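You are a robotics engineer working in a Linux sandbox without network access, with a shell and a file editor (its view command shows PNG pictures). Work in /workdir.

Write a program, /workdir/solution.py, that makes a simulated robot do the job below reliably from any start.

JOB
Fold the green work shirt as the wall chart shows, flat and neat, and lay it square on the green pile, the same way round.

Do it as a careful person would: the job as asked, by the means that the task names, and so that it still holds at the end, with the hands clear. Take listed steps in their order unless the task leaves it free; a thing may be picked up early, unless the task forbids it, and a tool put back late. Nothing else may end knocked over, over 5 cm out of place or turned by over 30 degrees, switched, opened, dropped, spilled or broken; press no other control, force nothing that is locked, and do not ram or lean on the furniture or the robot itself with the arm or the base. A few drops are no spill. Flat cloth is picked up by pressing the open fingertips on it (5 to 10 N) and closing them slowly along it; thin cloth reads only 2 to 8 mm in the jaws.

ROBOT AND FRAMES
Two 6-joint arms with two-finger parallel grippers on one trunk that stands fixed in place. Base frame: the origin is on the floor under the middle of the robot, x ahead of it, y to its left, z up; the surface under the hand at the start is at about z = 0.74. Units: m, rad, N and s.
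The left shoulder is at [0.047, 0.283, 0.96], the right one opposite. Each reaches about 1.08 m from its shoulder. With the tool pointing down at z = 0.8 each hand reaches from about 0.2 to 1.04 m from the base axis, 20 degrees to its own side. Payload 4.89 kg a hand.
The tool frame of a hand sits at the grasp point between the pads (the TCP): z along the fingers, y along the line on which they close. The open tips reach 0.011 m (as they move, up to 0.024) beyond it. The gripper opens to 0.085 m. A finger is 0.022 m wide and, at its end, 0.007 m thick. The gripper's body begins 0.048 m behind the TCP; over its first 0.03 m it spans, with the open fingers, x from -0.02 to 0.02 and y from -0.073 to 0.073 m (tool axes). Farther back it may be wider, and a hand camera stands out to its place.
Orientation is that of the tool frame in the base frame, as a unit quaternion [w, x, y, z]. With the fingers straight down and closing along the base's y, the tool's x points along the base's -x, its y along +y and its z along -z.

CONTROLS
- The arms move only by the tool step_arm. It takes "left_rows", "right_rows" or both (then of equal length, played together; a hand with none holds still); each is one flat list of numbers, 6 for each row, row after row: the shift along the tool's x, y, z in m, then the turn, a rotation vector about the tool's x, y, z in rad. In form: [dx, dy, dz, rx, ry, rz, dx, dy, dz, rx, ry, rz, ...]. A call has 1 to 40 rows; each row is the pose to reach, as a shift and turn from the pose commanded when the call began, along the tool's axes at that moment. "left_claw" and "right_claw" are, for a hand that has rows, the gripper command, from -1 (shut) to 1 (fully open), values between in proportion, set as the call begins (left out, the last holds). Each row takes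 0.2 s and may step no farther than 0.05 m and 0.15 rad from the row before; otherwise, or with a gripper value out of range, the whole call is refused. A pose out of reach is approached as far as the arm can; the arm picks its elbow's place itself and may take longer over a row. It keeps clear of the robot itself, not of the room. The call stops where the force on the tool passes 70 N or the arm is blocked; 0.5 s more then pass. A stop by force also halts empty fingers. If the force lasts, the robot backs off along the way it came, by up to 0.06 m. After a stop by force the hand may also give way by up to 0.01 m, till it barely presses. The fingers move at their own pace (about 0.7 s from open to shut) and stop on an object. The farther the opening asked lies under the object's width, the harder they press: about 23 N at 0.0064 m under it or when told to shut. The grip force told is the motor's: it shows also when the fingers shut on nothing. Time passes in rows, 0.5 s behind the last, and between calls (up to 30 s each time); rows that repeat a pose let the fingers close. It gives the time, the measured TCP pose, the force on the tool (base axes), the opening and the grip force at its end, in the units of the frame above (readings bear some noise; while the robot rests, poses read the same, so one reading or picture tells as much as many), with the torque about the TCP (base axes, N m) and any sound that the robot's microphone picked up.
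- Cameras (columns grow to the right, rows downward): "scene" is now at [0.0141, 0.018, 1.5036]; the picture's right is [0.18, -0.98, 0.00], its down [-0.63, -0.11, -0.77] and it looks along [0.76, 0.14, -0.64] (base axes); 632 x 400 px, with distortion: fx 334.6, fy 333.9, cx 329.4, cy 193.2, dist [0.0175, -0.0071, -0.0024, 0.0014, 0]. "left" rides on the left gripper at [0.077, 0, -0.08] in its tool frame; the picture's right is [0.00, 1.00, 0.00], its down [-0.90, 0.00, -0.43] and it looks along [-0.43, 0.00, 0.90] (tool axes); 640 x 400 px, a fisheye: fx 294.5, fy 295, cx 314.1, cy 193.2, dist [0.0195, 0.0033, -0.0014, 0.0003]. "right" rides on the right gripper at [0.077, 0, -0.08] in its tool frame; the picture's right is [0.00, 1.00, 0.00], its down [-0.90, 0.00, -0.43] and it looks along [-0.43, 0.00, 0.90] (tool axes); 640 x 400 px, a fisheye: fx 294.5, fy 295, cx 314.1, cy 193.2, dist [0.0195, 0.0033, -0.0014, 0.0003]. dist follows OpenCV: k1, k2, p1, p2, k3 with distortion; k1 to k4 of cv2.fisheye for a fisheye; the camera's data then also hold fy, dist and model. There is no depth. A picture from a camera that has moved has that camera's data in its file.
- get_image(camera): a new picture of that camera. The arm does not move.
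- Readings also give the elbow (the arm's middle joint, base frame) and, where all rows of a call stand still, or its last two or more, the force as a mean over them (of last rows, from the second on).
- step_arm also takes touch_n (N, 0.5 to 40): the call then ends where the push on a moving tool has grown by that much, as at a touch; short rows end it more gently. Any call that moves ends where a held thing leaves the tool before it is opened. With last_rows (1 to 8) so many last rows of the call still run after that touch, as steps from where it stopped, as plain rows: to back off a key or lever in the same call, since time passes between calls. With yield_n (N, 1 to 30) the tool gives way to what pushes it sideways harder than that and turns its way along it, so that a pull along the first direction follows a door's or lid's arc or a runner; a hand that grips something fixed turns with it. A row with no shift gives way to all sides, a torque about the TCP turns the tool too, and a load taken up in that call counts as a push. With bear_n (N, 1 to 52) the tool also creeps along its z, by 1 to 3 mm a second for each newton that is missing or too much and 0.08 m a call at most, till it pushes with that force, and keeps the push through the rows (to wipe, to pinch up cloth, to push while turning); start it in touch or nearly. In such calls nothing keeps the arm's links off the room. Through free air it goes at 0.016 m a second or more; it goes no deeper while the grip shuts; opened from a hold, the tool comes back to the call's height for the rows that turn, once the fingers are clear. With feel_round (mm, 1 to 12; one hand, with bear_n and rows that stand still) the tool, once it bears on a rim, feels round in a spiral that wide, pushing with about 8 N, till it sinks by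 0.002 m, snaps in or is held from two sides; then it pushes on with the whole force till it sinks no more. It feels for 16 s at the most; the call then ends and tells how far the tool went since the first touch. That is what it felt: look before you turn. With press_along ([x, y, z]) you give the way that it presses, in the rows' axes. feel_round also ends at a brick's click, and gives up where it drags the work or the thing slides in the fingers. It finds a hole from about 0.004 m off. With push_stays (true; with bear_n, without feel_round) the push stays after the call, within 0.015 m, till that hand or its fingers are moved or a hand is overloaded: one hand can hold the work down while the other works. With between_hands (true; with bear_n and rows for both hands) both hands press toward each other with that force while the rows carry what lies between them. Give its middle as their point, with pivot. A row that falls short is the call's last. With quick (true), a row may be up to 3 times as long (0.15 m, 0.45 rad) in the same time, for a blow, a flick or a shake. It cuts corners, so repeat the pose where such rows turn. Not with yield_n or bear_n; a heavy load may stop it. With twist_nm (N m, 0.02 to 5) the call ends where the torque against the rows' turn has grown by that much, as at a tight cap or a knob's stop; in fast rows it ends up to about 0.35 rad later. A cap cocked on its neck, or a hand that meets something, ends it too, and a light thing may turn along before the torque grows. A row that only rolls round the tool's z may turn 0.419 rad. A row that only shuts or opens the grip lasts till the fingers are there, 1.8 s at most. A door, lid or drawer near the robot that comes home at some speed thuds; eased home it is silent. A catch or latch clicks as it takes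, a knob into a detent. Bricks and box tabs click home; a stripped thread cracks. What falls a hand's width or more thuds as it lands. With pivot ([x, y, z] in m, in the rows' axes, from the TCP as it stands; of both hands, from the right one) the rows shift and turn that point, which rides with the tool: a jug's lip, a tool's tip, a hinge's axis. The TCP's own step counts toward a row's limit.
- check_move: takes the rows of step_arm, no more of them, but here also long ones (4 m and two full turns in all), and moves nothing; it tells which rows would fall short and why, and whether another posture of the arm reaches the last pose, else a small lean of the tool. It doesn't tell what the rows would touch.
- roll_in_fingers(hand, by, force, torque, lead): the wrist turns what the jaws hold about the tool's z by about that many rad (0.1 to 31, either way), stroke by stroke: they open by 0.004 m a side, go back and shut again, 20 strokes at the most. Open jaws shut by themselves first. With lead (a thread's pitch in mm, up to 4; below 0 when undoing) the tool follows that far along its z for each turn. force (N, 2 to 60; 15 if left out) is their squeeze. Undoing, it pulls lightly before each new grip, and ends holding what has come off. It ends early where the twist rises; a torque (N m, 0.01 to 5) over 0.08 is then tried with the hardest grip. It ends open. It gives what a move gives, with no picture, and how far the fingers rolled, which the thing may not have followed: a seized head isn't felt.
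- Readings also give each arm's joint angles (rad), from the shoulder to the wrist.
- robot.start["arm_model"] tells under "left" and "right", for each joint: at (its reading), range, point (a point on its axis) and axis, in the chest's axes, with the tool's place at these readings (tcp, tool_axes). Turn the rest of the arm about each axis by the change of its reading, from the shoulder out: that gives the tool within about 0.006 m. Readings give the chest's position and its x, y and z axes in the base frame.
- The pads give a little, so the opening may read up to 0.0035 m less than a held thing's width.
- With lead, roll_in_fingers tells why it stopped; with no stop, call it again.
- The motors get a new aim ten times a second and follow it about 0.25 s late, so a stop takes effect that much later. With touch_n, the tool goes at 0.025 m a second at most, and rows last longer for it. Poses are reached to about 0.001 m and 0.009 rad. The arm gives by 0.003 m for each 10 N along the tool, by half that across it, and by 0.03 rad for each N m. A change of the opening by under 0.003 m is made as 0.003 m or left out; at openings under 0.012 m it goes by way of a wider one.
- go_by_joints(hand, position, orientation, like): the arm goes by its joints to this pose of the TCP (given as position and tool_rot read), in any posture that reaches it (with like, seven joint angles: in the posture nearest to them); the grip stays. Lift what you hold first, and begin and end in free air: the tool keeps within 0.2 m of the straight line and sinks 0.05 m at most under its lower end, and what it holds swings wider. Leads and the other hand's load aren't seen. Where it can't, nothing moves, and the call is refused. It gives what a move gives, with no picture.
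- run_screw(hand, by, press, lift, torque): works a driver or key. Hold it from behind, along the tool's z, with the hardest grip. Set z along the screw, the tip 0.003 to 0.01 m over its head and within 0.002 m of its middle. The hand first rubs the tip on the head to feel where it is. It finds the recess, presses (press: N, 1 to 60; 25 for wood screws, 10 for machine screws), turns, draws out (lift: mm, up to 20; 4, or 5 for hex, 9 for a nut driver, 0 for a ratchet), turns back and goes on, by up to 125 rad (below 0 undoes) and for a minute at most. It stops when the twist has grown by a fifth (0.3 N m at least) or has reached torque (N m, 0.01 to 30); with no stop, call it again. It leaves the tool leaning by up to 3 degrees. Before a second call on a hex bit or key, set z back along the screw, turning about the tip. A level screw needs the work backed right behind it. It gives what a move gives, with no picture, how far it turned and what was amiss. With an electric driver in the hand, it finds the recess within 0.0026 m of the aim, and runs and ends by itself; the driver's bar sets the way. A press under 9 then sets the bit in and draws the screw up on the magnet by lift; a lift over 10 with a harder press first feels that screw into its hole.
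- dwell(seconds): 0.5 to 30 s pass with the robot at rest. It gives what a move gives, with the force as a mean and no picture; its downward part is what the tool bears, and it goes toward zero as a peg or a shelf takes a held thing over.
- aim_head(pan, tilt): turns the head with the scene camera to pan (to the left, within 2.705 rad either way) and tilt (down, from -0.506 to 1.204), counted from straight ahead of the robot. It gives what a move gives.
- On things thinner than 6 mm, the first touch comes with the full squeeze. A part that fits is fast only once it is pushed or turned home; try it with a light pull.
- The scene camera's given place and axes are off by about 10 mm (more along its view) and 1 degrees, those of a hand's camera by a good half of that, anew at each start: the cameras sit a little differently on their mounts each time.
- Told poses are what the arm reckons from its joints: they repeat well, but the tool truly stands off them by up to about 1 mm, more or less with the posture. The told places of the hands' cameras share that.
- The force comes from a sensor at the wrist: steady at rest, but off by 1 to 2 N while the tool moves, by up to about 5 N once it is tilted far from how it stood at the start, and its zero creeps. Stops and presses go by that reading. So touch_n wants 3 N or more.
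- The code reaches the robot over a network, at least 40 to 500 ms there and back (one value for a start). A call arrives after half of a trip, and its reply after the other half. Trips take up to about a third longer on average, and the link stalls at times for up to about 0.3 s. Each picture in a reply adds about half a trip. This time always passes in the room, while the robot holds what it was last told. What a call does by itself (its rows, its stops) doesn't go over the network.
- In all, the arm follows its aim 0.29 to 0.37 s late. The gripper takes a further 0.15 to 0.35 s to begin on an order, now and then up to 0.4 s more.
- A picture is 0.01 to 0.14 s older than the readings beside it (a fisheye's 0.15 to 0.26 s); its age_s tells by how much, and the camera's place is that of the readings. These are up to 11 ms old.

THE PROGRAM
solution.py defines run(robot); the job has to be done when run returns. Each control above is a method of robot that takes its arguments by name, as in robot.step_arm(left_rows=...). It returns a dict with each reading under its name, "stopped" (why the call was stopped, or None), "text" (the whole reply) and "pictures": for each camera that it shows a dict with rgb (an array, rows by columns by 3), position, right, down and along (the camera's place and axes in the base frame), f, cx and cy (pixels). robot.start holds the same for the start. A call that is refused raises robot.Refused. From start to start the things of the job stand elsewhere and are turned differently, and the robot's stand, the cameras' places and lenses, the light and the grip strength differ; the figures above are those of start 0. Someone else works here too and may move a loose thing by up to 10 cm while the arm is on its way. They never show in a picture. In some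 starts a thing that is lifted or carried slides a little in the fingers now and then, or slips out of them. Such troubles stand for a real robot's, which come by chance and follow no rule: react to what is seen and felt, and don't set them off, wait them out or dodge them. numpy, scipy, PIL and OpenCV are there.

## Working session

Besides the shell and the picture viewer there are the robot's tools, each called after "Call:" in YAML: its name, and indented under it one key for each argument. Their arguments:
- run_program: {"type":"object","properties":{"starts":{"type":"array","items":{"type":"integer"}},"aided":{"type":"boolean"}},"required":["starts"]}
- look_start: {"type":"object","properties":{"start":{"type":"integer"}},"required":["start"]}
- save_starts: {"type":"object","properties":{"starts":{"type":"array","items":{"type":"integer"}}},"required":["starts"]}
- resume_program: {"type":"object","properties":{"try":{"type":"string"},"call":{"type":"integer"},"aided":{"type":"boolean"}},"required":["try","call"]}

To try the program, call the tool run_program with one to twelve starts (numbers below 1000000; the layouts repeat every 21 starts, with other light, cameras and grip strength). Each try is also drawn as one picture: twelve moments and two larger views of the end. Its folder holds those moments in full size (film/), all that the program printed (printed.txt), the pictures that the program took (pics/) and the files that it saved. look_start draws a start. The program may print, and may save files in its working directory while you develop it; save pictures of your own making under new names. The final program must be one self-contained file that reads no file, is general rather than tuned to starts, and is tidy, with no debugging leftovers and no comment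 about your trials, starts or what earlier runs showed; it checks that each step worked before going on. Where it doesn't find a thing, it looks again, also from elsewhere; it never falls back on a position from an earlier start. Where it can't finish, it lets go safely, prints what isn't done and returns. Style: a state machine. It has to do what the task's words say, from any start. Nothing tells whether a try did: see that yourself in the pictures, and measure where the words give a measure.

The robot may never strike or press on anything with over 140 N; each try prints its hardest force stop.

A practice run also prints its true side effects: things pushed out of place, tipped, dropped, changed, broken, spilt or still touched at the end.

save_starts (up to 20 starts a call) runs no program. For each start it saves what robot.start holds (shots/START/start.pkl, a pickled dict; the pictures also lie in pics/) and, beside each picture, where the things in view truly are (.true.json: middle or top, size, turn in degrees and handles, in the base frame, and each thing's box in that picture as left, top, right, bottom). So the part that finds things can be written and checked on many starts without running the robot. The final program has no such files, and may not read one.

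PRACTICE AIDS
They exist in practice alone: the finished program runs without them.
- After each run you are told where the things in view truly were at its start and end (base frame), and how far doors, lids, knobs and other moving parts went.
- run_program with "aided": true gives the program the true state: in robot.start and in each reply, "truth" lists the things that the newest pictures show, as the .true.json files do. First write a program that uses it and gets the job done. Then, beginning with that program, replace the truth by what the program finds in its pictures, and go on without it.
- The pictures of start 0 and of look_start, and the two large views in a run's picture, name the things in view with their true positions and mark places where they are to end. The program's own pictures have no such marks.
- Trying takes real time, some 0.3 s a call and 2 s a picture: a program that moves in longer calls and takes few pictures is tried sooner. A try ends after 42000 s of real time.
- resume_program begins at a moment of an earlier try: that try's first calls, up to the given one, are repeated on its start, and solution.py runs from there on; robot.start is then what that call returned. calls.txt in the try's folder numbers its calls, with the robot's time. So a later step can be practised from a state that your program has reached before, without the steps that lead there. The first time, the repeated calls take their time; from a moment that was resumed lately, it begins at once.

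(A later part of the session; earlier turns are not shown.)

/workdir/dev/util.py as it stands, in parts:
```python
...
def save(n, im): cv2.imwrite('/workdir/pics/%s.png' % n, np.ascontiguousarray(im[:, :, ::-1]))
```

```bash
cd /workdir && cat src/s1_geom.py; cat dev/f3.py
```

```text
"""Fold the green work shirt as the wall chart shows and lay it square on the green pile."""
import itertools

import cv2
import numpy as np
from scipy.optimize import least_squares
from scipy.spatial.transform import Rotation

LEFT, RIGHT = 'left', 'right'
HANDS = (LEFT, RIGHT)
SIDE = {LEFT: 1.0, RIGHT: -1.0}
OTHER = {LEFT: RIGHT, RIGHT: LEFT}
TABLE = 0.74

# The shirt, measured from its hem and its middle line, and its folded size.
PRINT_AT, COLLAR_AT, PRINT_TO_NECK = 0.479, 0.665, 0.2
FOLDED_WIDTH, FOLDED_LENGTH, COLLAR_TO_FOLD = 0.286, 0.36, 0.077


class Trouble(Exception):
    """A move or a grip did not come out as it should."""


class Missed(Trouble):
    """A pinch caught too little of the cloth."""


class Unlike(Exception):
    """The shirt does not lie as the next step needs it."""


def expect(condition, otherwise):
    if not condition:
        raise Unlike(otherwise)


# ---------------------------------------------------------------- geometry

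def vec(*values):
    return np.array(values, float)


def norm(v):
    return float(np.linalg.norm(v))


def unit(v):
    return np.asarray(v, float) / (norm(v) + 1e-12)


def heading(angle):
    return vec(np.cos(angle), np.sin(angle))


def angle_of(v):
    return float(np.arctan2(v[1], v[0]))


def left_of(v):
    return vec(-v[1], v[0])


def wrap(angle, period=2 * np.pi):
    return (angle + period / 2) % period - period / 2


def above(xy, height):
    """The point that lies a given height over a place on the table."""
    return vec(xy[0], xy[1], TABLE + height)


def turn(rotation_vector):
    return Rotation.from_rotvec(rotation_vector).as_matrix()


def turn_between(a, b):
    return Rotation.from_matrix(a.T @ b).as_rotvec()


def tool_frame(yaw, lean=(0.0, 0.0)):
    """Fingers down, turned by yaw, then leant so that they point along the level vector lean (rad)."""
    lean = np.asarray(lean, float)
    axis = np.stack([lean[..., 1], -lean[..., 0], 0 * lean[..., 0]], -1)
    c, s = np.cos(yaw), np.sin(yaw)
    return turn(axis) @ np.array([[-c, -s, 0], [-s, c, 0], [0, 0, -1]])


# ---------------------------------------------------------------- the arms

UPPER_ARM, FOREARM, WRIST, TOOL, WRIST_OFFSET = 0.425, 0.392, 0.100, 0.242, 0.134
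FINGERTIP = 0.023
STRETCH = 0.806
BALL_RADII = vec(0.075, 0.075, 0.06, 0.06, 0.065, 0.065, 0.05, 0.045, 0.045, 0.05, 0.05, 0.05, 0.05,
                 0.05, 0.045, 0.042, 0.04, 0.024, 0.024, 0.027, 0.012)
HUB_BALL = 12


def arm_base(hand):
    return vec(0.06, 0.42 * SIDE[hand], 0.96)


def span(hand, point):
    """Level distance of a point from the arm's base."""
    return norm(np.asarray(point)[:2] - arm_base(hand)[:2])


def farthest_x(hand, y, radius):
    """The largest x at this y that lies within a radius of the arm's base."""
    base = arm_base(hand)
    return base[0] + np.sqrt(max(radius ** 2 - (y - base[1]) ** 2, 0.0))


def arm_shape(hand, tip, frames):
    """For several tool frames at one fingertip place: balls that cover the arm, its stretch and two wrist angles."""
    s, base, up = SIDE[hand], arm_base(hand), vec(0, 0, 1)
    x, y, z = frames[:, :, 0], frames[:, :, 1], frames[:, :, 2]
    position = tip - FINGERTIP * z
    hub = position - TOOL * z
    w = hub - base
    r = np.sqrt(np.maximum(w[:, 0] ** 2 + w[:, 1] ** 2 - WRIST_OFFSET ** 2, 1e-6))
    azimuth = np.arctan2(w[:, 1], w[:, 0]) + s * np.arctan2(WRIST_OFFSET, r)
    out = np.stack([np.cos(azimuth), np.sin(azimuth), 0 * r], 1)
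    inner = s * np.stack([out[:, 1], -out[:, 0], 0 * r], 1)
    pitch = np.arctan2((z * out).sum(1), -z[:, 2])
    link = out * np.cos(pitch)[:, None] + up * np.sin(pitch)[:, None]
    a, b = r - WRIST * np.cos(pitch), w[:, 2] - WRIST * np.sin(pitch)
    stretch = np.hypot(a, b)
    bend = np.arccos(np.clip((stretch ** 2 - UPPER_ARM ** 2 - FOREARM ** 2) / (2 * UPPER_ARM * FOREARM), -1, 1))
    lift = np.arctan2(a, b) - np.arctan2(FOREARM * np.sin(bend), UPPER_ARM + FOREARM * np.cos(bend))
    elbow = base + UPPER_ARM * (out * np.sin(lift)[:, None] + up * np.cos(lift)[:, None])
    knuckle = hub - WRIST * link
    wrist = knuckle - WRIST_OFFSET * inner
    sideways = (z * inner).sum(1)
    roll = np.arctan2(-(x * np.cross(z, link)).sum(1), -(x * link).sum(1))
    balls = [base + 0 * inner] + [base + 0.137 * inner + t * (elbow - base) for t in (0, 0.3, 0.65, 1)]
    balls += [elbow + t * (wrist - elbow) for t in (0, 0.25, 0.5, 0.75, 1)]
    balls += [(wrist + knuckle) / 2, knuckle, hub - 0.02 * z, hub + 0.04 * z]
    balls += [position - d * z for d in (0.15, 0.11, 0.075)]
    balls += [position - 0.055 * z + d * y for d in (-0.04, 0.04)]
    balls += [position + 0.085 * x - 0.09 * z, position - 0.01 * z]
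    return np.stack(balls, 1), stretch, sideways, roll


class Room:
    """The table's edges, the walls and the strip that is free to work on."""

    def __init__(self):
        self.front, self.back, self.wall = 0.0, 2.0, -2.0
        self.left, self.tall, self.pile = 2.0, 2.0, None

    def right(self):
        return float(self.pile.corners()[:, 1].max())

    def ground(self, point, margin=0.035):
        """Height over the table of what lies at or close to a place."""
        return self.pile.gear.height if self.pile.covers(point[:2], margin) else 0.0

    def clearance(self, points):
        """Distance of points from the table, what stands on it, the walls and the robot's own stand."""
        x, y, z = points[..., 0], points[..., 1], points[..., 2]
        floor = TABLE + 0.025 * (y > self.left - 0.02)
        if self.pile:
            floor = floor + self.pile.gear.height * self.pile.covers(points[..., :2], 0.02)
        sign = np.stack([self.tall - y, self.front + 0.4 - x, z - TABLE - 0.23])
        stand = np.stack([x - 0.17, z - 0.8])
        return np.min([z - floor, self.back - x, y - self.wall, np.hypot(x, y) - 0.1,
                       np.linalg.norm(np.maximum(sign, 0), axis=0),
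                       np.linalg.norm(np.maximum(stand, 0), axis=0)], axis=0)
"""f3.py prefix: truth in the pile's frame from turn_over on, call by call"""
import sys,re,glob,numpy as np
for run in sys.argv[1:]:
  for d in sorted(glob.glob(f'/workdir/runs/{run}*')):
    S=[eval(l,{"array":lambda x:("__arr__",x)}) for l in open(d+'/states.txt')]
    S=[s for s in S if s[1]=='turn_over']
    if not S: continue
    n,_,job,room=S[-1]; p=room[2]['pile'][2]
    a=p['angle']; A=np.array([[np.cos(a),np.sin(a)],[-np.sin(a),np.cos(a)]]); c=np.array(p['middle'][1]); k=0; print(d.split('/')[-1]); last=None
    for l in open(d+'/log.txt'):
        m=re.match(r'#(\d+) (\S+) (\S+) rows=(\d+) (\{.*\})',l)
        if m: k,st,what,arg=int(m[1]),m[2],m[3],m[5]; H=''
        if k<=n+1: continue
        if st in('check','return_pile'): break
        s=l.strip()
        m=re.match(r'(left|right) (\[.*?\]) F (\[.*?\]) w (\S+)',s)
        if m: q=np.array(eval(m[2])); H+=' %s %s z%.3f F%s w%s'%(m[1][0],((q[:2]-c)@A.T).round(3),q[2]-.779,np.r_[A@np.array(eval(m[3]))[:2],eval(m[3])[2]].round(1),m[4])
        if s.startswith("T {'name': 'green work") and what=='step_arm':
            T=eval(s[2:]); C=(np.array(T['corners'])[:,:2]-c)@A.T; C=C[np.lexsort((C[:,1],C[:,0]>0))]; O=(np.array(T['own_corners'])[:,:2]-c)@A.T
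            print('  ',k,st[:6],'fold',C[:2,0].round(3),'sh',C[2:,0].round(3),'neck',((np.array(T['neck'][:2])-c)@A.T).round(3),'z%.3f'%(T['neck'][2]-.779),'hem',O[:2,0].round(3),'mid %.3f'%((np.array(T['centre'][:2])-c)@A[0]),'top %.3f'%(T['top_z']-.779),H)
```

```bash
cd /workdir/dev && python f3.py 021_start85 021_start89 | cut -c1-260
```

```text
021_start85
   94 turn_o fold [-0.078 -0.073] sh [0.205 0.198] neck [0.072 0.207] z-0.037 hem [0.001 0.17 ] mid 0.065 top 0.012  l [-0.035  0.243] z-0.021 F[-0.3  0.1  6.2] w0.079 r [0.201 0.255] z-0.021 F[-0.4 -0.9  5.4] w0.0802
   95 turn_o fold [-0.077 -0.076] sh [0.178 0.195] neck [0.074 0.221] z-0.029 hem [-0.001  0.163] mid 0.063 top 0.005  l [-0.033  0.243] z-0.008 F[ 1.1  2.5 11.3] w0.0076 r [0.203 0.256] z-0.011 F[ 0.3  1.8 13.4] w0.0118
   96 turn_o fold [-0.103 -0.094] sh [0.186 0.195] neck [0.04  0.447] z0.349 hem [-0.03   0.128] mid 0.044 top 0.371  l [-0.061  0.484] z0.369 F[-0.2 -0.9 -0.7] w0.0068 r [0.166 0.469] z0.369 F[-1.4 -0.6 -1. ] w0.008
   97 turn_o fold [-0.013 -0.197] sh [-0.136  0.031] neck [-0.134  0.188] z0.346 hem [-0.136 -0.054] mid -0.093 top 0.370  l [-0.166  0.289] z0.369 F[ 0.4 -0.8 -0.9] w0.0068 r [-0.034  0.107] z0.369 F[-0.  -0.9 -1. ] w0.0076
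   98 turn_o fold [-0.22  -0.267] sh [-0.197 -0.253] neck [-0.272  0.018] z0.334 hem [-0.228 -0.244] mid -0.242 top 0.349  l [-0.244  0.131] z0.334 F[ 0.2 -2.2 -0.7] w0.0065 r [-0.25  -0.118] z0.336 F[0.3 0.3 0. ] w0.0072
   99 turn_o fold [-0.199 -0.061] sh [-0.206 -0.038] neck [-0.081  0.015] z0.208 hem [-0.037 -0.052] mid -0.100 top 0.228  l [-0.049  0.126] z0.213 F[-1.  -1.4 -0.1] w0.0065 r [-0.06  -0.119] z0.216 F[-0.9 -0.5  0.6] w0.0072
   100 turn_o fold [-0.182 -0.177] sh [0.101 0.116] neck [0.081 0.017] z0.060 hem [0.118 0.108] mid -0.027 top 0.082  l [0.105 0.131] z0.050 F[-1.2 -1.8  1.2] w0.0068 r [ 0.104 -0.119] z0.051 F[1.  0.9 1.8] w0.0072
   101 draw_c fold [-0.182 -0.178] sh [0.128 0.134] neck [0.149 0.009] z0.002 hem [0.133 0.117] mid -0.025 top 0.041  l [0.143 0.191] z0.175 F[ 0.9 -0.9 -0.6] w0.0448 r [ 0.144 -0.134] z0.178 F[-0.3 -1.1 -0.3] w0.0452
   106 smooth fold [-0.182 -0.178] sh [0.128 0.133] neck [0.149 0.009] z0.002 hem [0.133 0.117] mid -0.026 top 0.041  r [-0.029 -0.   ] z0.039 F[-0.5 -0.3  0.9] w0.0452
   107 smooth fold [-0.182 -0.178] sh [0.128 0.133] neck [0.149 0.009] z0.002 hem [0.133 0.117] mid -0.026 top 0.041  r [-0.029 -0.   ] z0.036 F[-0.3 -0.9  0.4] w0.0452
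   108 smooth fold [-0.182 -0.178] sh [0.128 0.133] neck [0.149 0.009] z0.002 hem [0.133 0.117] mid -0.026 top 0.041  r [-0.086 -0.   ] z0.038 F[ 0.2 -1.8  0.4] w0.0452
   109 smooth fold [-0.182 -0.178] sh [0.128 0.133] neck [0.149 0.009] z0.002 hem [0.133 0.117] mid -0.026 top 0.041  r [-0.086 -0.   ] z0.035 F[-0.1 -1.2  1.3] w0.0452
   110 smooth fold [-0.182 -0.178] sh [0.128 0.133] neck [0.149 0.009] z0.002 hem [0.133 0.117] mid -0.026 top 0.041  r [-0.13 -0.  ] z0.037 F[-0.2 -0.9  0.4] w0.0452
   111 smooth fold [-0.182 -0.178] sh [0.128 0.133] neck [0.149 0.009] z0.002 hem [0.133 0.117] mid -0.026 top 0.041  r [-0.13  0.  ] z0.034 F[-0.6 -0.9  0.2] w0.0452
   112 smooth fold [-0.181 -0.177] sh [0.128 0.133] neck [0.149 0.009] z0.002 hem [0.133 0.117] mid -0.025 top 0.041  l [-0.03   0.114] z0.035 F[-0.3  0.3  1.1] w0.0448 r [-0.029 -0.11 ] z0.036 F[-0.6 -0.5  0.3] w0.0452
   113 smooth fold [-0.181 -0.177] sh [0.128 0.133] neck [0.149 0.009] z0.002 hem [0.132 0.117] mid -0.025 top 0.041  l [-0.03   0.114] z0.033 F[-0.1  0.7  3. ] w0.0448 r [-0.03 -0.11] z0.033 F[ 0.1 -0.9  2.4] w0.0452
   114 smooth fold [-0.182 -0.178] sh [0.128 0.133] neck [0.149 0.009] z0.002 hem [0.132 0.117] mid -0.026 top 0.041  l [-0.095  0.126] z0.033 F[1.1 0.1 2.2] w0.0448 r [-0.095 -0.118] z0.035 F[-0.4 -1.6  1.4] w0.0452
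   116 smooth fold [-0.182 -0.176] sh [0.128 0.133] neck [0.149 0.009] z0.002 hem [0.132 0.117] mid -0.026 top 0.041  l [-0.119  0.103] z0.032 F[1.3 1.6 8.3] w0.0452 r [-0.12 -0.09] z0.034 F[-0.1 -2.3  1.2] w0.0452
   117 smooth fold [-0.183 -0.176] sh [0.128 0.132] neck [0.149 0.009] z0.002 hem [0.132 0.117] mid -0.026 top 0.041  l [-0.12   0.103] z0.032 F[2.2 0.8 9.3] w0.0452 r [-0.12 -0.09] z0.032 F[-0.1 -1.5  3.2] w0.0452
   118 smooth fold [-0.184 -0.177] sh [0.128 0.133] neck [0.149 0.009] z0.002 hem [0.132 0.117] mid -0.026 top 0.041  l [-0.126  0.129] z0.031 F[-0.4  1.1  9.2] w0.0448 r [-0.125 -0.118] z0.034 F[-0.6 -1.1  1.8] w0.0452
   119 smooth fold [-0.184 -0.177] sh [0.128 0.133] neck [0.149 0.009] z0.002 hem [0.132 0.117] mid -0.026 top 0.041  l [-0.126  0.13 ] z0.031 F[-0.8 -0.1  9.3] w0.0448 r [-0.125 -0.118] z0.033 F[-0.  -1.7  3.1] w0.0452
021_start89
   72 turn_o fold [-0.105 -0.078] sh [0.16  0.195] neck [0.017 0.197] z-0.037 hem [-0.015  0.103] mid 0.041 top -0.002  l [-0.079  0.245] z-0.023 F[-0.2  0.2  5.8] w0.0858 r [0.156 0.229] z-0.023 F[-0.5 -0.2  5.7] w0.0858
   73 turn_o fold [-0.117 -0.08 ] sh [0.173 0.193] neck [0.017 0.214] z-0.027 hem [-0.015  0.104] mid 0.040 top 0.005  l [-0.078  0.243] z-0.007 F[ 0.8  1.3 10.9] w0.009 r [0.157 0.229] z-0.008 F[-0.6  1.9 11. ] w0.009
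   74 turn_o fold [-0.102 -0.085] sh [0.193 0.195] neck [0.032 0.478] z0.349 hem [-0.    0.12] mid 0.046 top 0.381  l [-0.065  0.506] z0.370 F[ 0.8 -0.7 -0.2] w0.008 r [0.171 0.489] z0.369 F[-0.8 -0.2 -0.8] w0.0083
   75 turn_o fold [-0.066 -0.023] sh [-0.205 -0.167] neck [-0.144  0.189] z0.349 hem [-0.135 -0.074] mid -0.120 top 0.381  l [-0.171  0.282] z0.370 F[ 0.2 -0.4 -0.6] w0.0077 r [-0.05   0.091] z0.369 F[ 0.2  0.3 -0.6] w0.008
   76 turn_o fold [-0.228 -0.28 ] sh [-0.195 -0.252] neck [-0.272  0.022] z0.323 hem [-0.248 -0.25 ] mid -0.242 top 0.350  l [-0.25   0.119] z0.340 F[ 0.3 -1.  -0.3] w0.0077 r [-0.247 -0.115] z0.335 F[ 0.   2.6 -1.9] w0.008
   77 turn_o fold [-0.059 -0.202] sh [-0.205 -0.048] neck [-0.081  0.023] z0.202 hem [-0.053 -0.058] mid -0.104 top 0.226  l [-0.052  0.121] z0.214 F[-0.4 -1.5 -0.7] w0.0077 r [-0.064 -0.119] z0.214 F[-0.2  0.8 -1.4] w0.0077
   78 turn_o fold [-0.179 -0.17 ] sh [0.099 0.102] neck [0.079 0.024] z0.052 hem [0.108 0.097] mid -0.027 top 0.064  l [0.108 0.126] z0.050 F[-1.  -2.1 -0.4] w0.0077 r [ 0.1  -0.12] z0.050 F[-1.1  2.6 -1.1] w0.008
   79 draw_c fold [-0.179 -0.17 ] sh [0.141 0.137] neck [0.149 0.021] z0.002 hem [0.126 0.104] mid -0.026 top 0.040  l [0.153 0.184] z0.177 F[-0.  -0.3  0.3] w0.0454 r [ 0.151 -0.133] z0.176 F[ 0.   0.7 -0.4] w0.0448
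   84 draw_c fold [-0.179 -0.17 ] sh [0.141 0.137] neck [0.151 0.021] z0.002 hem [0.127 0.105] mid -0.025 top 0.039  r [0.144 0.014] z0.019 F[-0.2 -0.6  4.7] w0.0704
   85 draw_c fold [-0.179 -0.17 ] sh [0.145 0.139] neck [0.163 0.01 ] z0.002 hem [0.127 0.105] mid -0.025 top 0.039  r [0.158 0.   ] z0.018 F[-3.2  2.3  5.4] w0.0704
   86 smooth fold [-0.179 -0.17 ] sh [0.143 0.138] neck [0.159 0.011] z0.002 hem [0.126 0.104] mid -0.025 top 0.041  r [-0.03 -0.  ] z0.037 F[ 1.  -0.   0.8] w0.0451
   87 smooth fold [-0.179 -0.17 ] sh [0.143 0.138] neck [0.159 0.011] z0.002 hem [0.126 0.104] mid -0.025 top 0.041  r [-0.029 -0.001] z0.035 F[0.3 0.1 1.4] w0.0451
   88 smooth fold [-0.179 -0.17 ] sh [0.143 0.138] neck [0.159 0.011] z0.002 hem [0.126 0.104] mid -0.026 top 0.041  r [-0.085  0.001] z0.038 F[0.5 0.1 0.3] w0.0451
   89 smooth fold [-0.179 -0.17 ] sh [0.143 0.138] neck [0.159 0.011] z0.002 hem [0.126 0.104] mid -0.025 top 0.041  r [-0.085  0.   ] z0.035 F[ 0.6 -0.   0.6] w0.0451
   90 smooth fold [-0.179 -0.17 ] sh [0.143 0.138] neck [0.159 0.011] z0.002 hem [0.126 0.104] mid -0.025 top 0.040  r [-0.128  0.001] z0.038 F[ 0.   0.4 -0.1] w0.0451
   91 smooth fold [-0.178 -0.17 ] sh [0.143 0.138] neck [0.159 0.011] z0.002 hem [0.126 0.104] mid -0.026 top 0.041  r [-0.129  0.001] z0.035 F[0. 0. 0.] w0.0451
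   92 smooth fold [-0.177 -0.169] sh [0.143 0.137] neck [0.159 0.011] z0.002 hem [0.126 0.104] mid -0.025 top 0.040  l [-0.029  0.113] z0.036 F[0.4 0.3 3. ] w0.0454 r [-0.029 -0.111] z0.035 F[ 0.2 -0.   1.4] w0.0451
   93 smooth fold [-0.177 -0.169] sh [0.143 0.137] neck [0.159 0.011] z0.002 hem [0.126 0.104] mid -0.025 top 0.040  l [-0.03   0.114] z0.034 F[ 0.1 -0.2  4.6] w0.0454 r [-0.029 -0.111] z0.033 F[-0.4  0.5  2.6] w0.0451
   94 smooth fold [-0.179 -0.17 ] sh [0.143 0.135] neck [0.158 0.013] z0.002 hem [0.125 0.104] mid -0.026 top 0.040  l [-0.096  0.126] z0.033 F[ 0.1 -1.1  3.5] w0.0454 r [-0.096 -0.117] z0.035 F[ 0.1 -0.2  1.1] w0.0451
   95 smooth fold [-0.179 -0.169] sh [0.143 0.135] neck [0.158 0.013] z0.002 hem [0.125 0.104] mid -0.026 top 0.040  l [-0.096  0.125] z0.032 F[0.8 0.2 5.3] w0.0454 r [-0.096 -0.118] z0.033 F[-0.5  0.   3. ] w0.0451
   96 smooth fold [-0.181 -0.169] sh [0.143 0.135] neck [0.158 0.013] z0.002 hem [0.125 0.104] mid -0.026 top 0.040  l [-0.119  0.101] z0.033 F[-1.7  2.   9.2] w0.0461 r [-0.121 -0.092] z0.034 F[ 0.1 -0.2  0.8] w0.0451
   98 smooth fold [-0.182 -0.172] sh [0.143 0.135] neck [0.158 0.013] z0.002 hem [0.125 0.104] mid -0.026 top 0.040  l [-0.124  0.125] z0.032 F[-0.7 -0.1  8. ] w0.0454 r [-0.125 -0.119] z0.035 F[-0.  -0.2  0.7] w0.0451
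```

```bash
cd /workdir && ls runs/021_start86 runs/021_start86/pics runs/021_start86/film; cat runs/021_start86/printed.txt | tail -5; ls dev
```

```text
runs/021_start86:
calls.txt
film
film.png
log.txt
pics
printed.txt
solution.py
states.txt

runs/021_start86/film:
00_0s.png
01_17s.png
02_38s.png
03_59s.png
04_78s.png
05_98s.png
06_110s.png
07_124s.png
08_143s.png
09_171s.png
10_197s.png
11_225s.png

runs/021_start86/pics:
000_left.json
000_left.png
000_right.json
000_right.png
000_scene.json
000_scene.png
002_left.json
002_left.png
003_right.json
003_right.png
006_left.json
006_left.png
007_right.json
007_right.png
011_left.json
011_left.png
012_right.json
012_right.png
027_right.json
027_right.png
035_scene.json
035_scene.png
043_right.json
043_right.png
057_left.json
057_left.png
067_left.json
067_left.png
068_right.json
068_right.png
069_scene.json
069_scene.png
077_left.json
077_left.png
078_right.json
078_right.png
079_scene.json
079_scene.png
088_left.json
088_left.png
089_right.json
089_right.png
090_scene.json
090_scene.png
099_left.json
099_left.png
100_right.json
100_right.png
102_scene.json
102_scene.png
114_left.json
114_left.png
115_right.json
115_right.png
116_scene.json
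116_scene.png
139_left.json
139_left.png
140_right.json
140_right.png
141_scene.json
141_scene.png
143_right.json
143_right.png
145_right.json
145_right.png
147_right.json
147_right.png
156_left.json
156_left.png
157_right.json
157_right.png
Done: the shirt lies folded on the pile.
b3.py
base0.py
c1.py
c2.py
c3.py
chk_pile.py
ck.py
ck2.py
e1.py
e2.py
e3.py
edit21.py
edit22.py
endkin.py
f2.py
f3.py
fake0.py
fin.py
fl.py
g1.py
h3.py
hang.py
hemkin.py
hm.py
kin0.py
lat.py
lg.py
mkdebug.py
mont.py
o1.py
ov.py
pm.py
reach9.py
rv.py
scan1.py
scan2.py
sh3.py
sh4.py
short.py
short2.py
solution_019.py
src_007
src_008
src_016
src_017
src_018
src_019
src_021
stage.py
t.py
tr.py
tv.py
util.py
v1.py
v2.py
v3.py
vis0.py
wl.py
wl2.py
wl3.py
```

```bash
cd /workdir/dev && cat mont.py; cat hm.py; python - <<'E'
from PIL import Image
import glob
fs=['100_right','115_right','140_right','139_left','141_scene','156_left']
ims=[Image.open(f'/workdir/runs/021_start86/pics/{f}.png').convert('RGB').resize((640,400)) for f in fs]
W=Image.new('RGB',(1920,800))
for i,im in enumerate(ims): W.paste(im,((i%3)*640,(i//3)*400))
W.save('/workdir/pics/a.png')
E
grep -n "^#1[0-9][0-9]" /workdir/runs/021_start86/log.txt | cut -c1-120
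```

```text
import sys,glob,cv2,numpy as np,os
def mont(files,out,cols=3,w=632):
    ims=[]
    for f in files:
        im=cv2.resize(cv2.imread(f),(w,w*400//632),interpolation=cv2.INTER_AREA if w<632 else cv2.INTER_CUBIC)
        if 'left' in os.path.basename(f) or 'right' in os.path.basename(f): im=im[::-1,::-1].copy()
        cv2.putText(im,'/'.join([f.split('/')[-3],f.split('/')[-1][:-4]]),(3,14),0,.5,(0,255,255),1); ims.append(im)
    while len(ims)%cols: ims.append(ims[0]*0)
    cv2.imwrite(out,np.vstack([np.hstack(ims[i:i+cols]) for i in range(0,len(ims),cols)]))
if __name__=='__main__':
    mont(sys.argv[4:],sys.argv[1],int(sys.argv[2]),int(sys.argv[3]))
"""hm.py run,run : height map over the pile's top (true z .779) from the scan views."""
from fin import *
from scipy.ndimage import median_filter
def scans(run):
    L=open(f'/workdir/runs/{run}/log.txt').read().split('\n')
    ns=[int(L[i+1].split()[0][1:]) for i,l in enumerate(L[:-1]) if l.strip()=='scan' and L[i+1].startswith('#')]
    return [ns[i:i+3] for i in range(0,len(ns)-2,3)]
def heights(R,ns,k=600,hx=.23,hy=.19):
    box=R.room.pile; px,py=int(2*hy*k),int(2*hx*k); b,a=np.meshgrid((px/2-np.arange(px))/k,(np.arange(py)-py/2)/k,indexing='ij')
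    g=(box.middle+a[...,None]*box.along+b[...,None]*box.across).astype('f4'); V=[R.view(n) for n in ns]
    G=[np.log(v.picture['rgb'].astype('f4').mean(2)+5) for v in V]; hs=np.arange(-.004,.125,.0015); S=[]
    B=lambda x,s:cv2.GaussianBlur(x,(0,0),s)
    for h in hs:
        I=[v.sample(q,g,h) for v,q in zip(V,G)]; I=[B(i,.7)-B(i,3) for i in I]; I=[i/np.sqrt(B(i*i,2.5)+2e-5) for i in I]
        S.append(B(I[0]*I[1]+I[1]*I[2]+I[0]*I[2],4.5)/3)
    S=np.array(S); best=S.argmax(0); H=median_filter(hs[best],7); conf=S.max(0)
    col=np.zeros((px,py,3),'u1'); v=V[1]; u,w=v.pixels(np.dstack([g,(TABLE+H).astype('f4')]))
    col=np.clip(cv2.remap(v.picture['rgb'],u,w,cv2.INTER_CUBIC)*(185/np.exp(v.wood[2])),0,255).astype('u1')[...,::-1]
    return a,b,H-.039,conf,np.ascontiguousarray(col)
if __name__=='__main__':
    o=dict(cols=4,z=1.6); o.update(eval(sys.argv[2]) if len(sys.argv)>2 else {}); ims=[]
    for run in sys.argv[1].split(','):
        if not scans(run): continue
        R=Light(run)
        for ns in scans(run):
            a,b,H,conf,col=heights(R,ns); m=(abs(a+.01)<.14)&(abs(b)<.12)&(conf>.25)
            print(run,ns,'top',round(R.T[ns[0]]['top_z']-.779,3),'mean z',round(R.T[ns[0]]['centre'][2]-.779,3),'pct 5/50/95/99',np.percentile(H[m],[5,50,95,99]).round(3),'conf',round(float(np.median(conf)),2))
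            c=cv2.applyColorMap(np.clip(H/.06*255,0,255).astype('u1'),cv2.COLORMAP_JET); c[conf<.2]=128; c[H<-.02]=0
            for im in(col,c):
                im=cv2.resize(im,None,fx=o['z'],fy=o['z'],interpolation=cv2.INTER_CUBIC); k=600*o['z']; p=lambda x,y:(int(im.shape[1]/2+x*k),int(im.shape[0]/2-y*k))
                for x in(-1,1):
                    for y in(-1,1): cv2.line(im,p(x*.18,y*.143),p(x*.15,y*.143),(255,255,255),1); cv2.line(im,p(x*.18,y*.143),p(x*.18,y*.113),(255,255,255),1)
                cv2.putText(im,run,(4,14),0,.5,(0,255,255),1); ims.append(im)
    sheet(ims,o['cols'])
318:#100 smooth_chest step_arm rows=3 {'right_claw': 0.0588235294117645} t=188.7 wall=9956 stopped=None
321:#101 smooth_chest step_arm rows=1 {'bear_n': 10.0} t=189.6 wall=10001 stopped=None
324:#102 smooth_chest step_arm rows=11 {'quick': True, 'left_claw': 0.0588235294117645, 'right_claw': 0.0588235294117645
328:#103 smooth_chest step_arm rows=1 {'bear_n': 10.0} t=193.4 wall=10135 stopped=None
332:#104 smooth_chest step_arm rows=4 {'quick': True, 'left_claw': 0.0588235294117645, 'right_claw': 0.0588235294117645}
336:#105 smooth_chest step_arm rows=1 {'bear_n': 10.0} t=195.9 wall=10253 stopped=None
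340:#106 smooth_chest step_arm rows=3 {'quick': True, 'left_claw': 0.0588235294117645, 'right_claw': 0.0588235294117645}
344:#107 smooth_chest step_arm rows=1 {'bear_n': 10.0} t=198.3 wall=10379 stopped=None
348:#108 smooth_chest step_arm rows=5 {'quick': True, 'left_claw': 0.0588235294117645, 'right_claw': 0.0588235294117645}
352:#109 smooth_chest step_arm rows=1 {'quick': True, 'left_claw': 0.0588235294117645, 'right_claw': 0.0588235294117645}
356:#110 smooth_chest step_arm rows=1 {'bear_n': 10.0} t=201.9 wall=10534 stopped=None
361:#111 check step_arm rows=7 {'quick': True, 'left_claw': 0.0588235294117645, 'right_claw': 0.0588235294117645} t=204.
365:#112 check step_arm rows=6 {'quick': True, 'left_claw': 0.0588235294117645, 'right_claw': 0.0588235294117645} t=205.
368:#113 check get_image rows=0 {'camera': 'left'} t=None wall=10653 stopped=None
369:#114 check get_image rows=0 {'camera': 'right'} t=None wall=10655 stopped=None
370:#115 check get_image rows=0 {'camera': 'scene'} t=None wall=10656 stopped=None
371:#116 check step_arm rows=8 {'quick': True, 'right_claw': 1.0} t=208.7 wall=10659 stopped=None
374:#117 check get_image rows=0 {'camera': 'right'} t=None wall=10661 stopped=None
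375:#118 check step_arm rows=3 {'quick': True, 'right_claw': 1.0} t=210.1 wall=10663 stopped=None
378:#119 check get_image rows=0 {'camera': 'right'} t=None wall=10665 stopped=None
379:#120 check step_arm rows=3 {'quick': True, 'right_claw': 1.0} t=211.6 wall=10667 stopped=None
382:#121 check get_image rows=0 {'camera': 'right'} t=None wall=10668 stopped=None
384:#122 return_pile step_arm rows=6 {'quick': True} t=213.8 wall=10672 stopped=None
386:#123 return_pile step_arm rows=7 {'quick': True, 'right_claw': 1.0} t=215.9 wall=10676 stopped=None
388:#124 return_pile step_arm rows=7 {} t=218.0 wall=10735 stopped=None
391:#125 return_pile step_arm rows=6 {} t=219.9 wall=10817 stopped=None
394:#126 return_pile step_arm rows=5 {'right_claw': 1.0} t=221.0 wall=10848 stopped=stopped in row 3 (right hand): the h
396:#127 return_pile step_arm rows=2 {'right_claw': 1.0} t=222.1 wall=10850 stopped=None
398:#128 return_pile step_arm rows=10 {'quick': True, 'left_claw': 0.0588235294117645, 'right_claw': 0.0588235294117645}
401:#129 return_pile get_image rows=0 {'camera': 'left'} t=None wall=10858 stopped=None
402:#130 return_pile get_image rows=0 {'camera': 'right'} t=None wall=10861 stopped=None
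```

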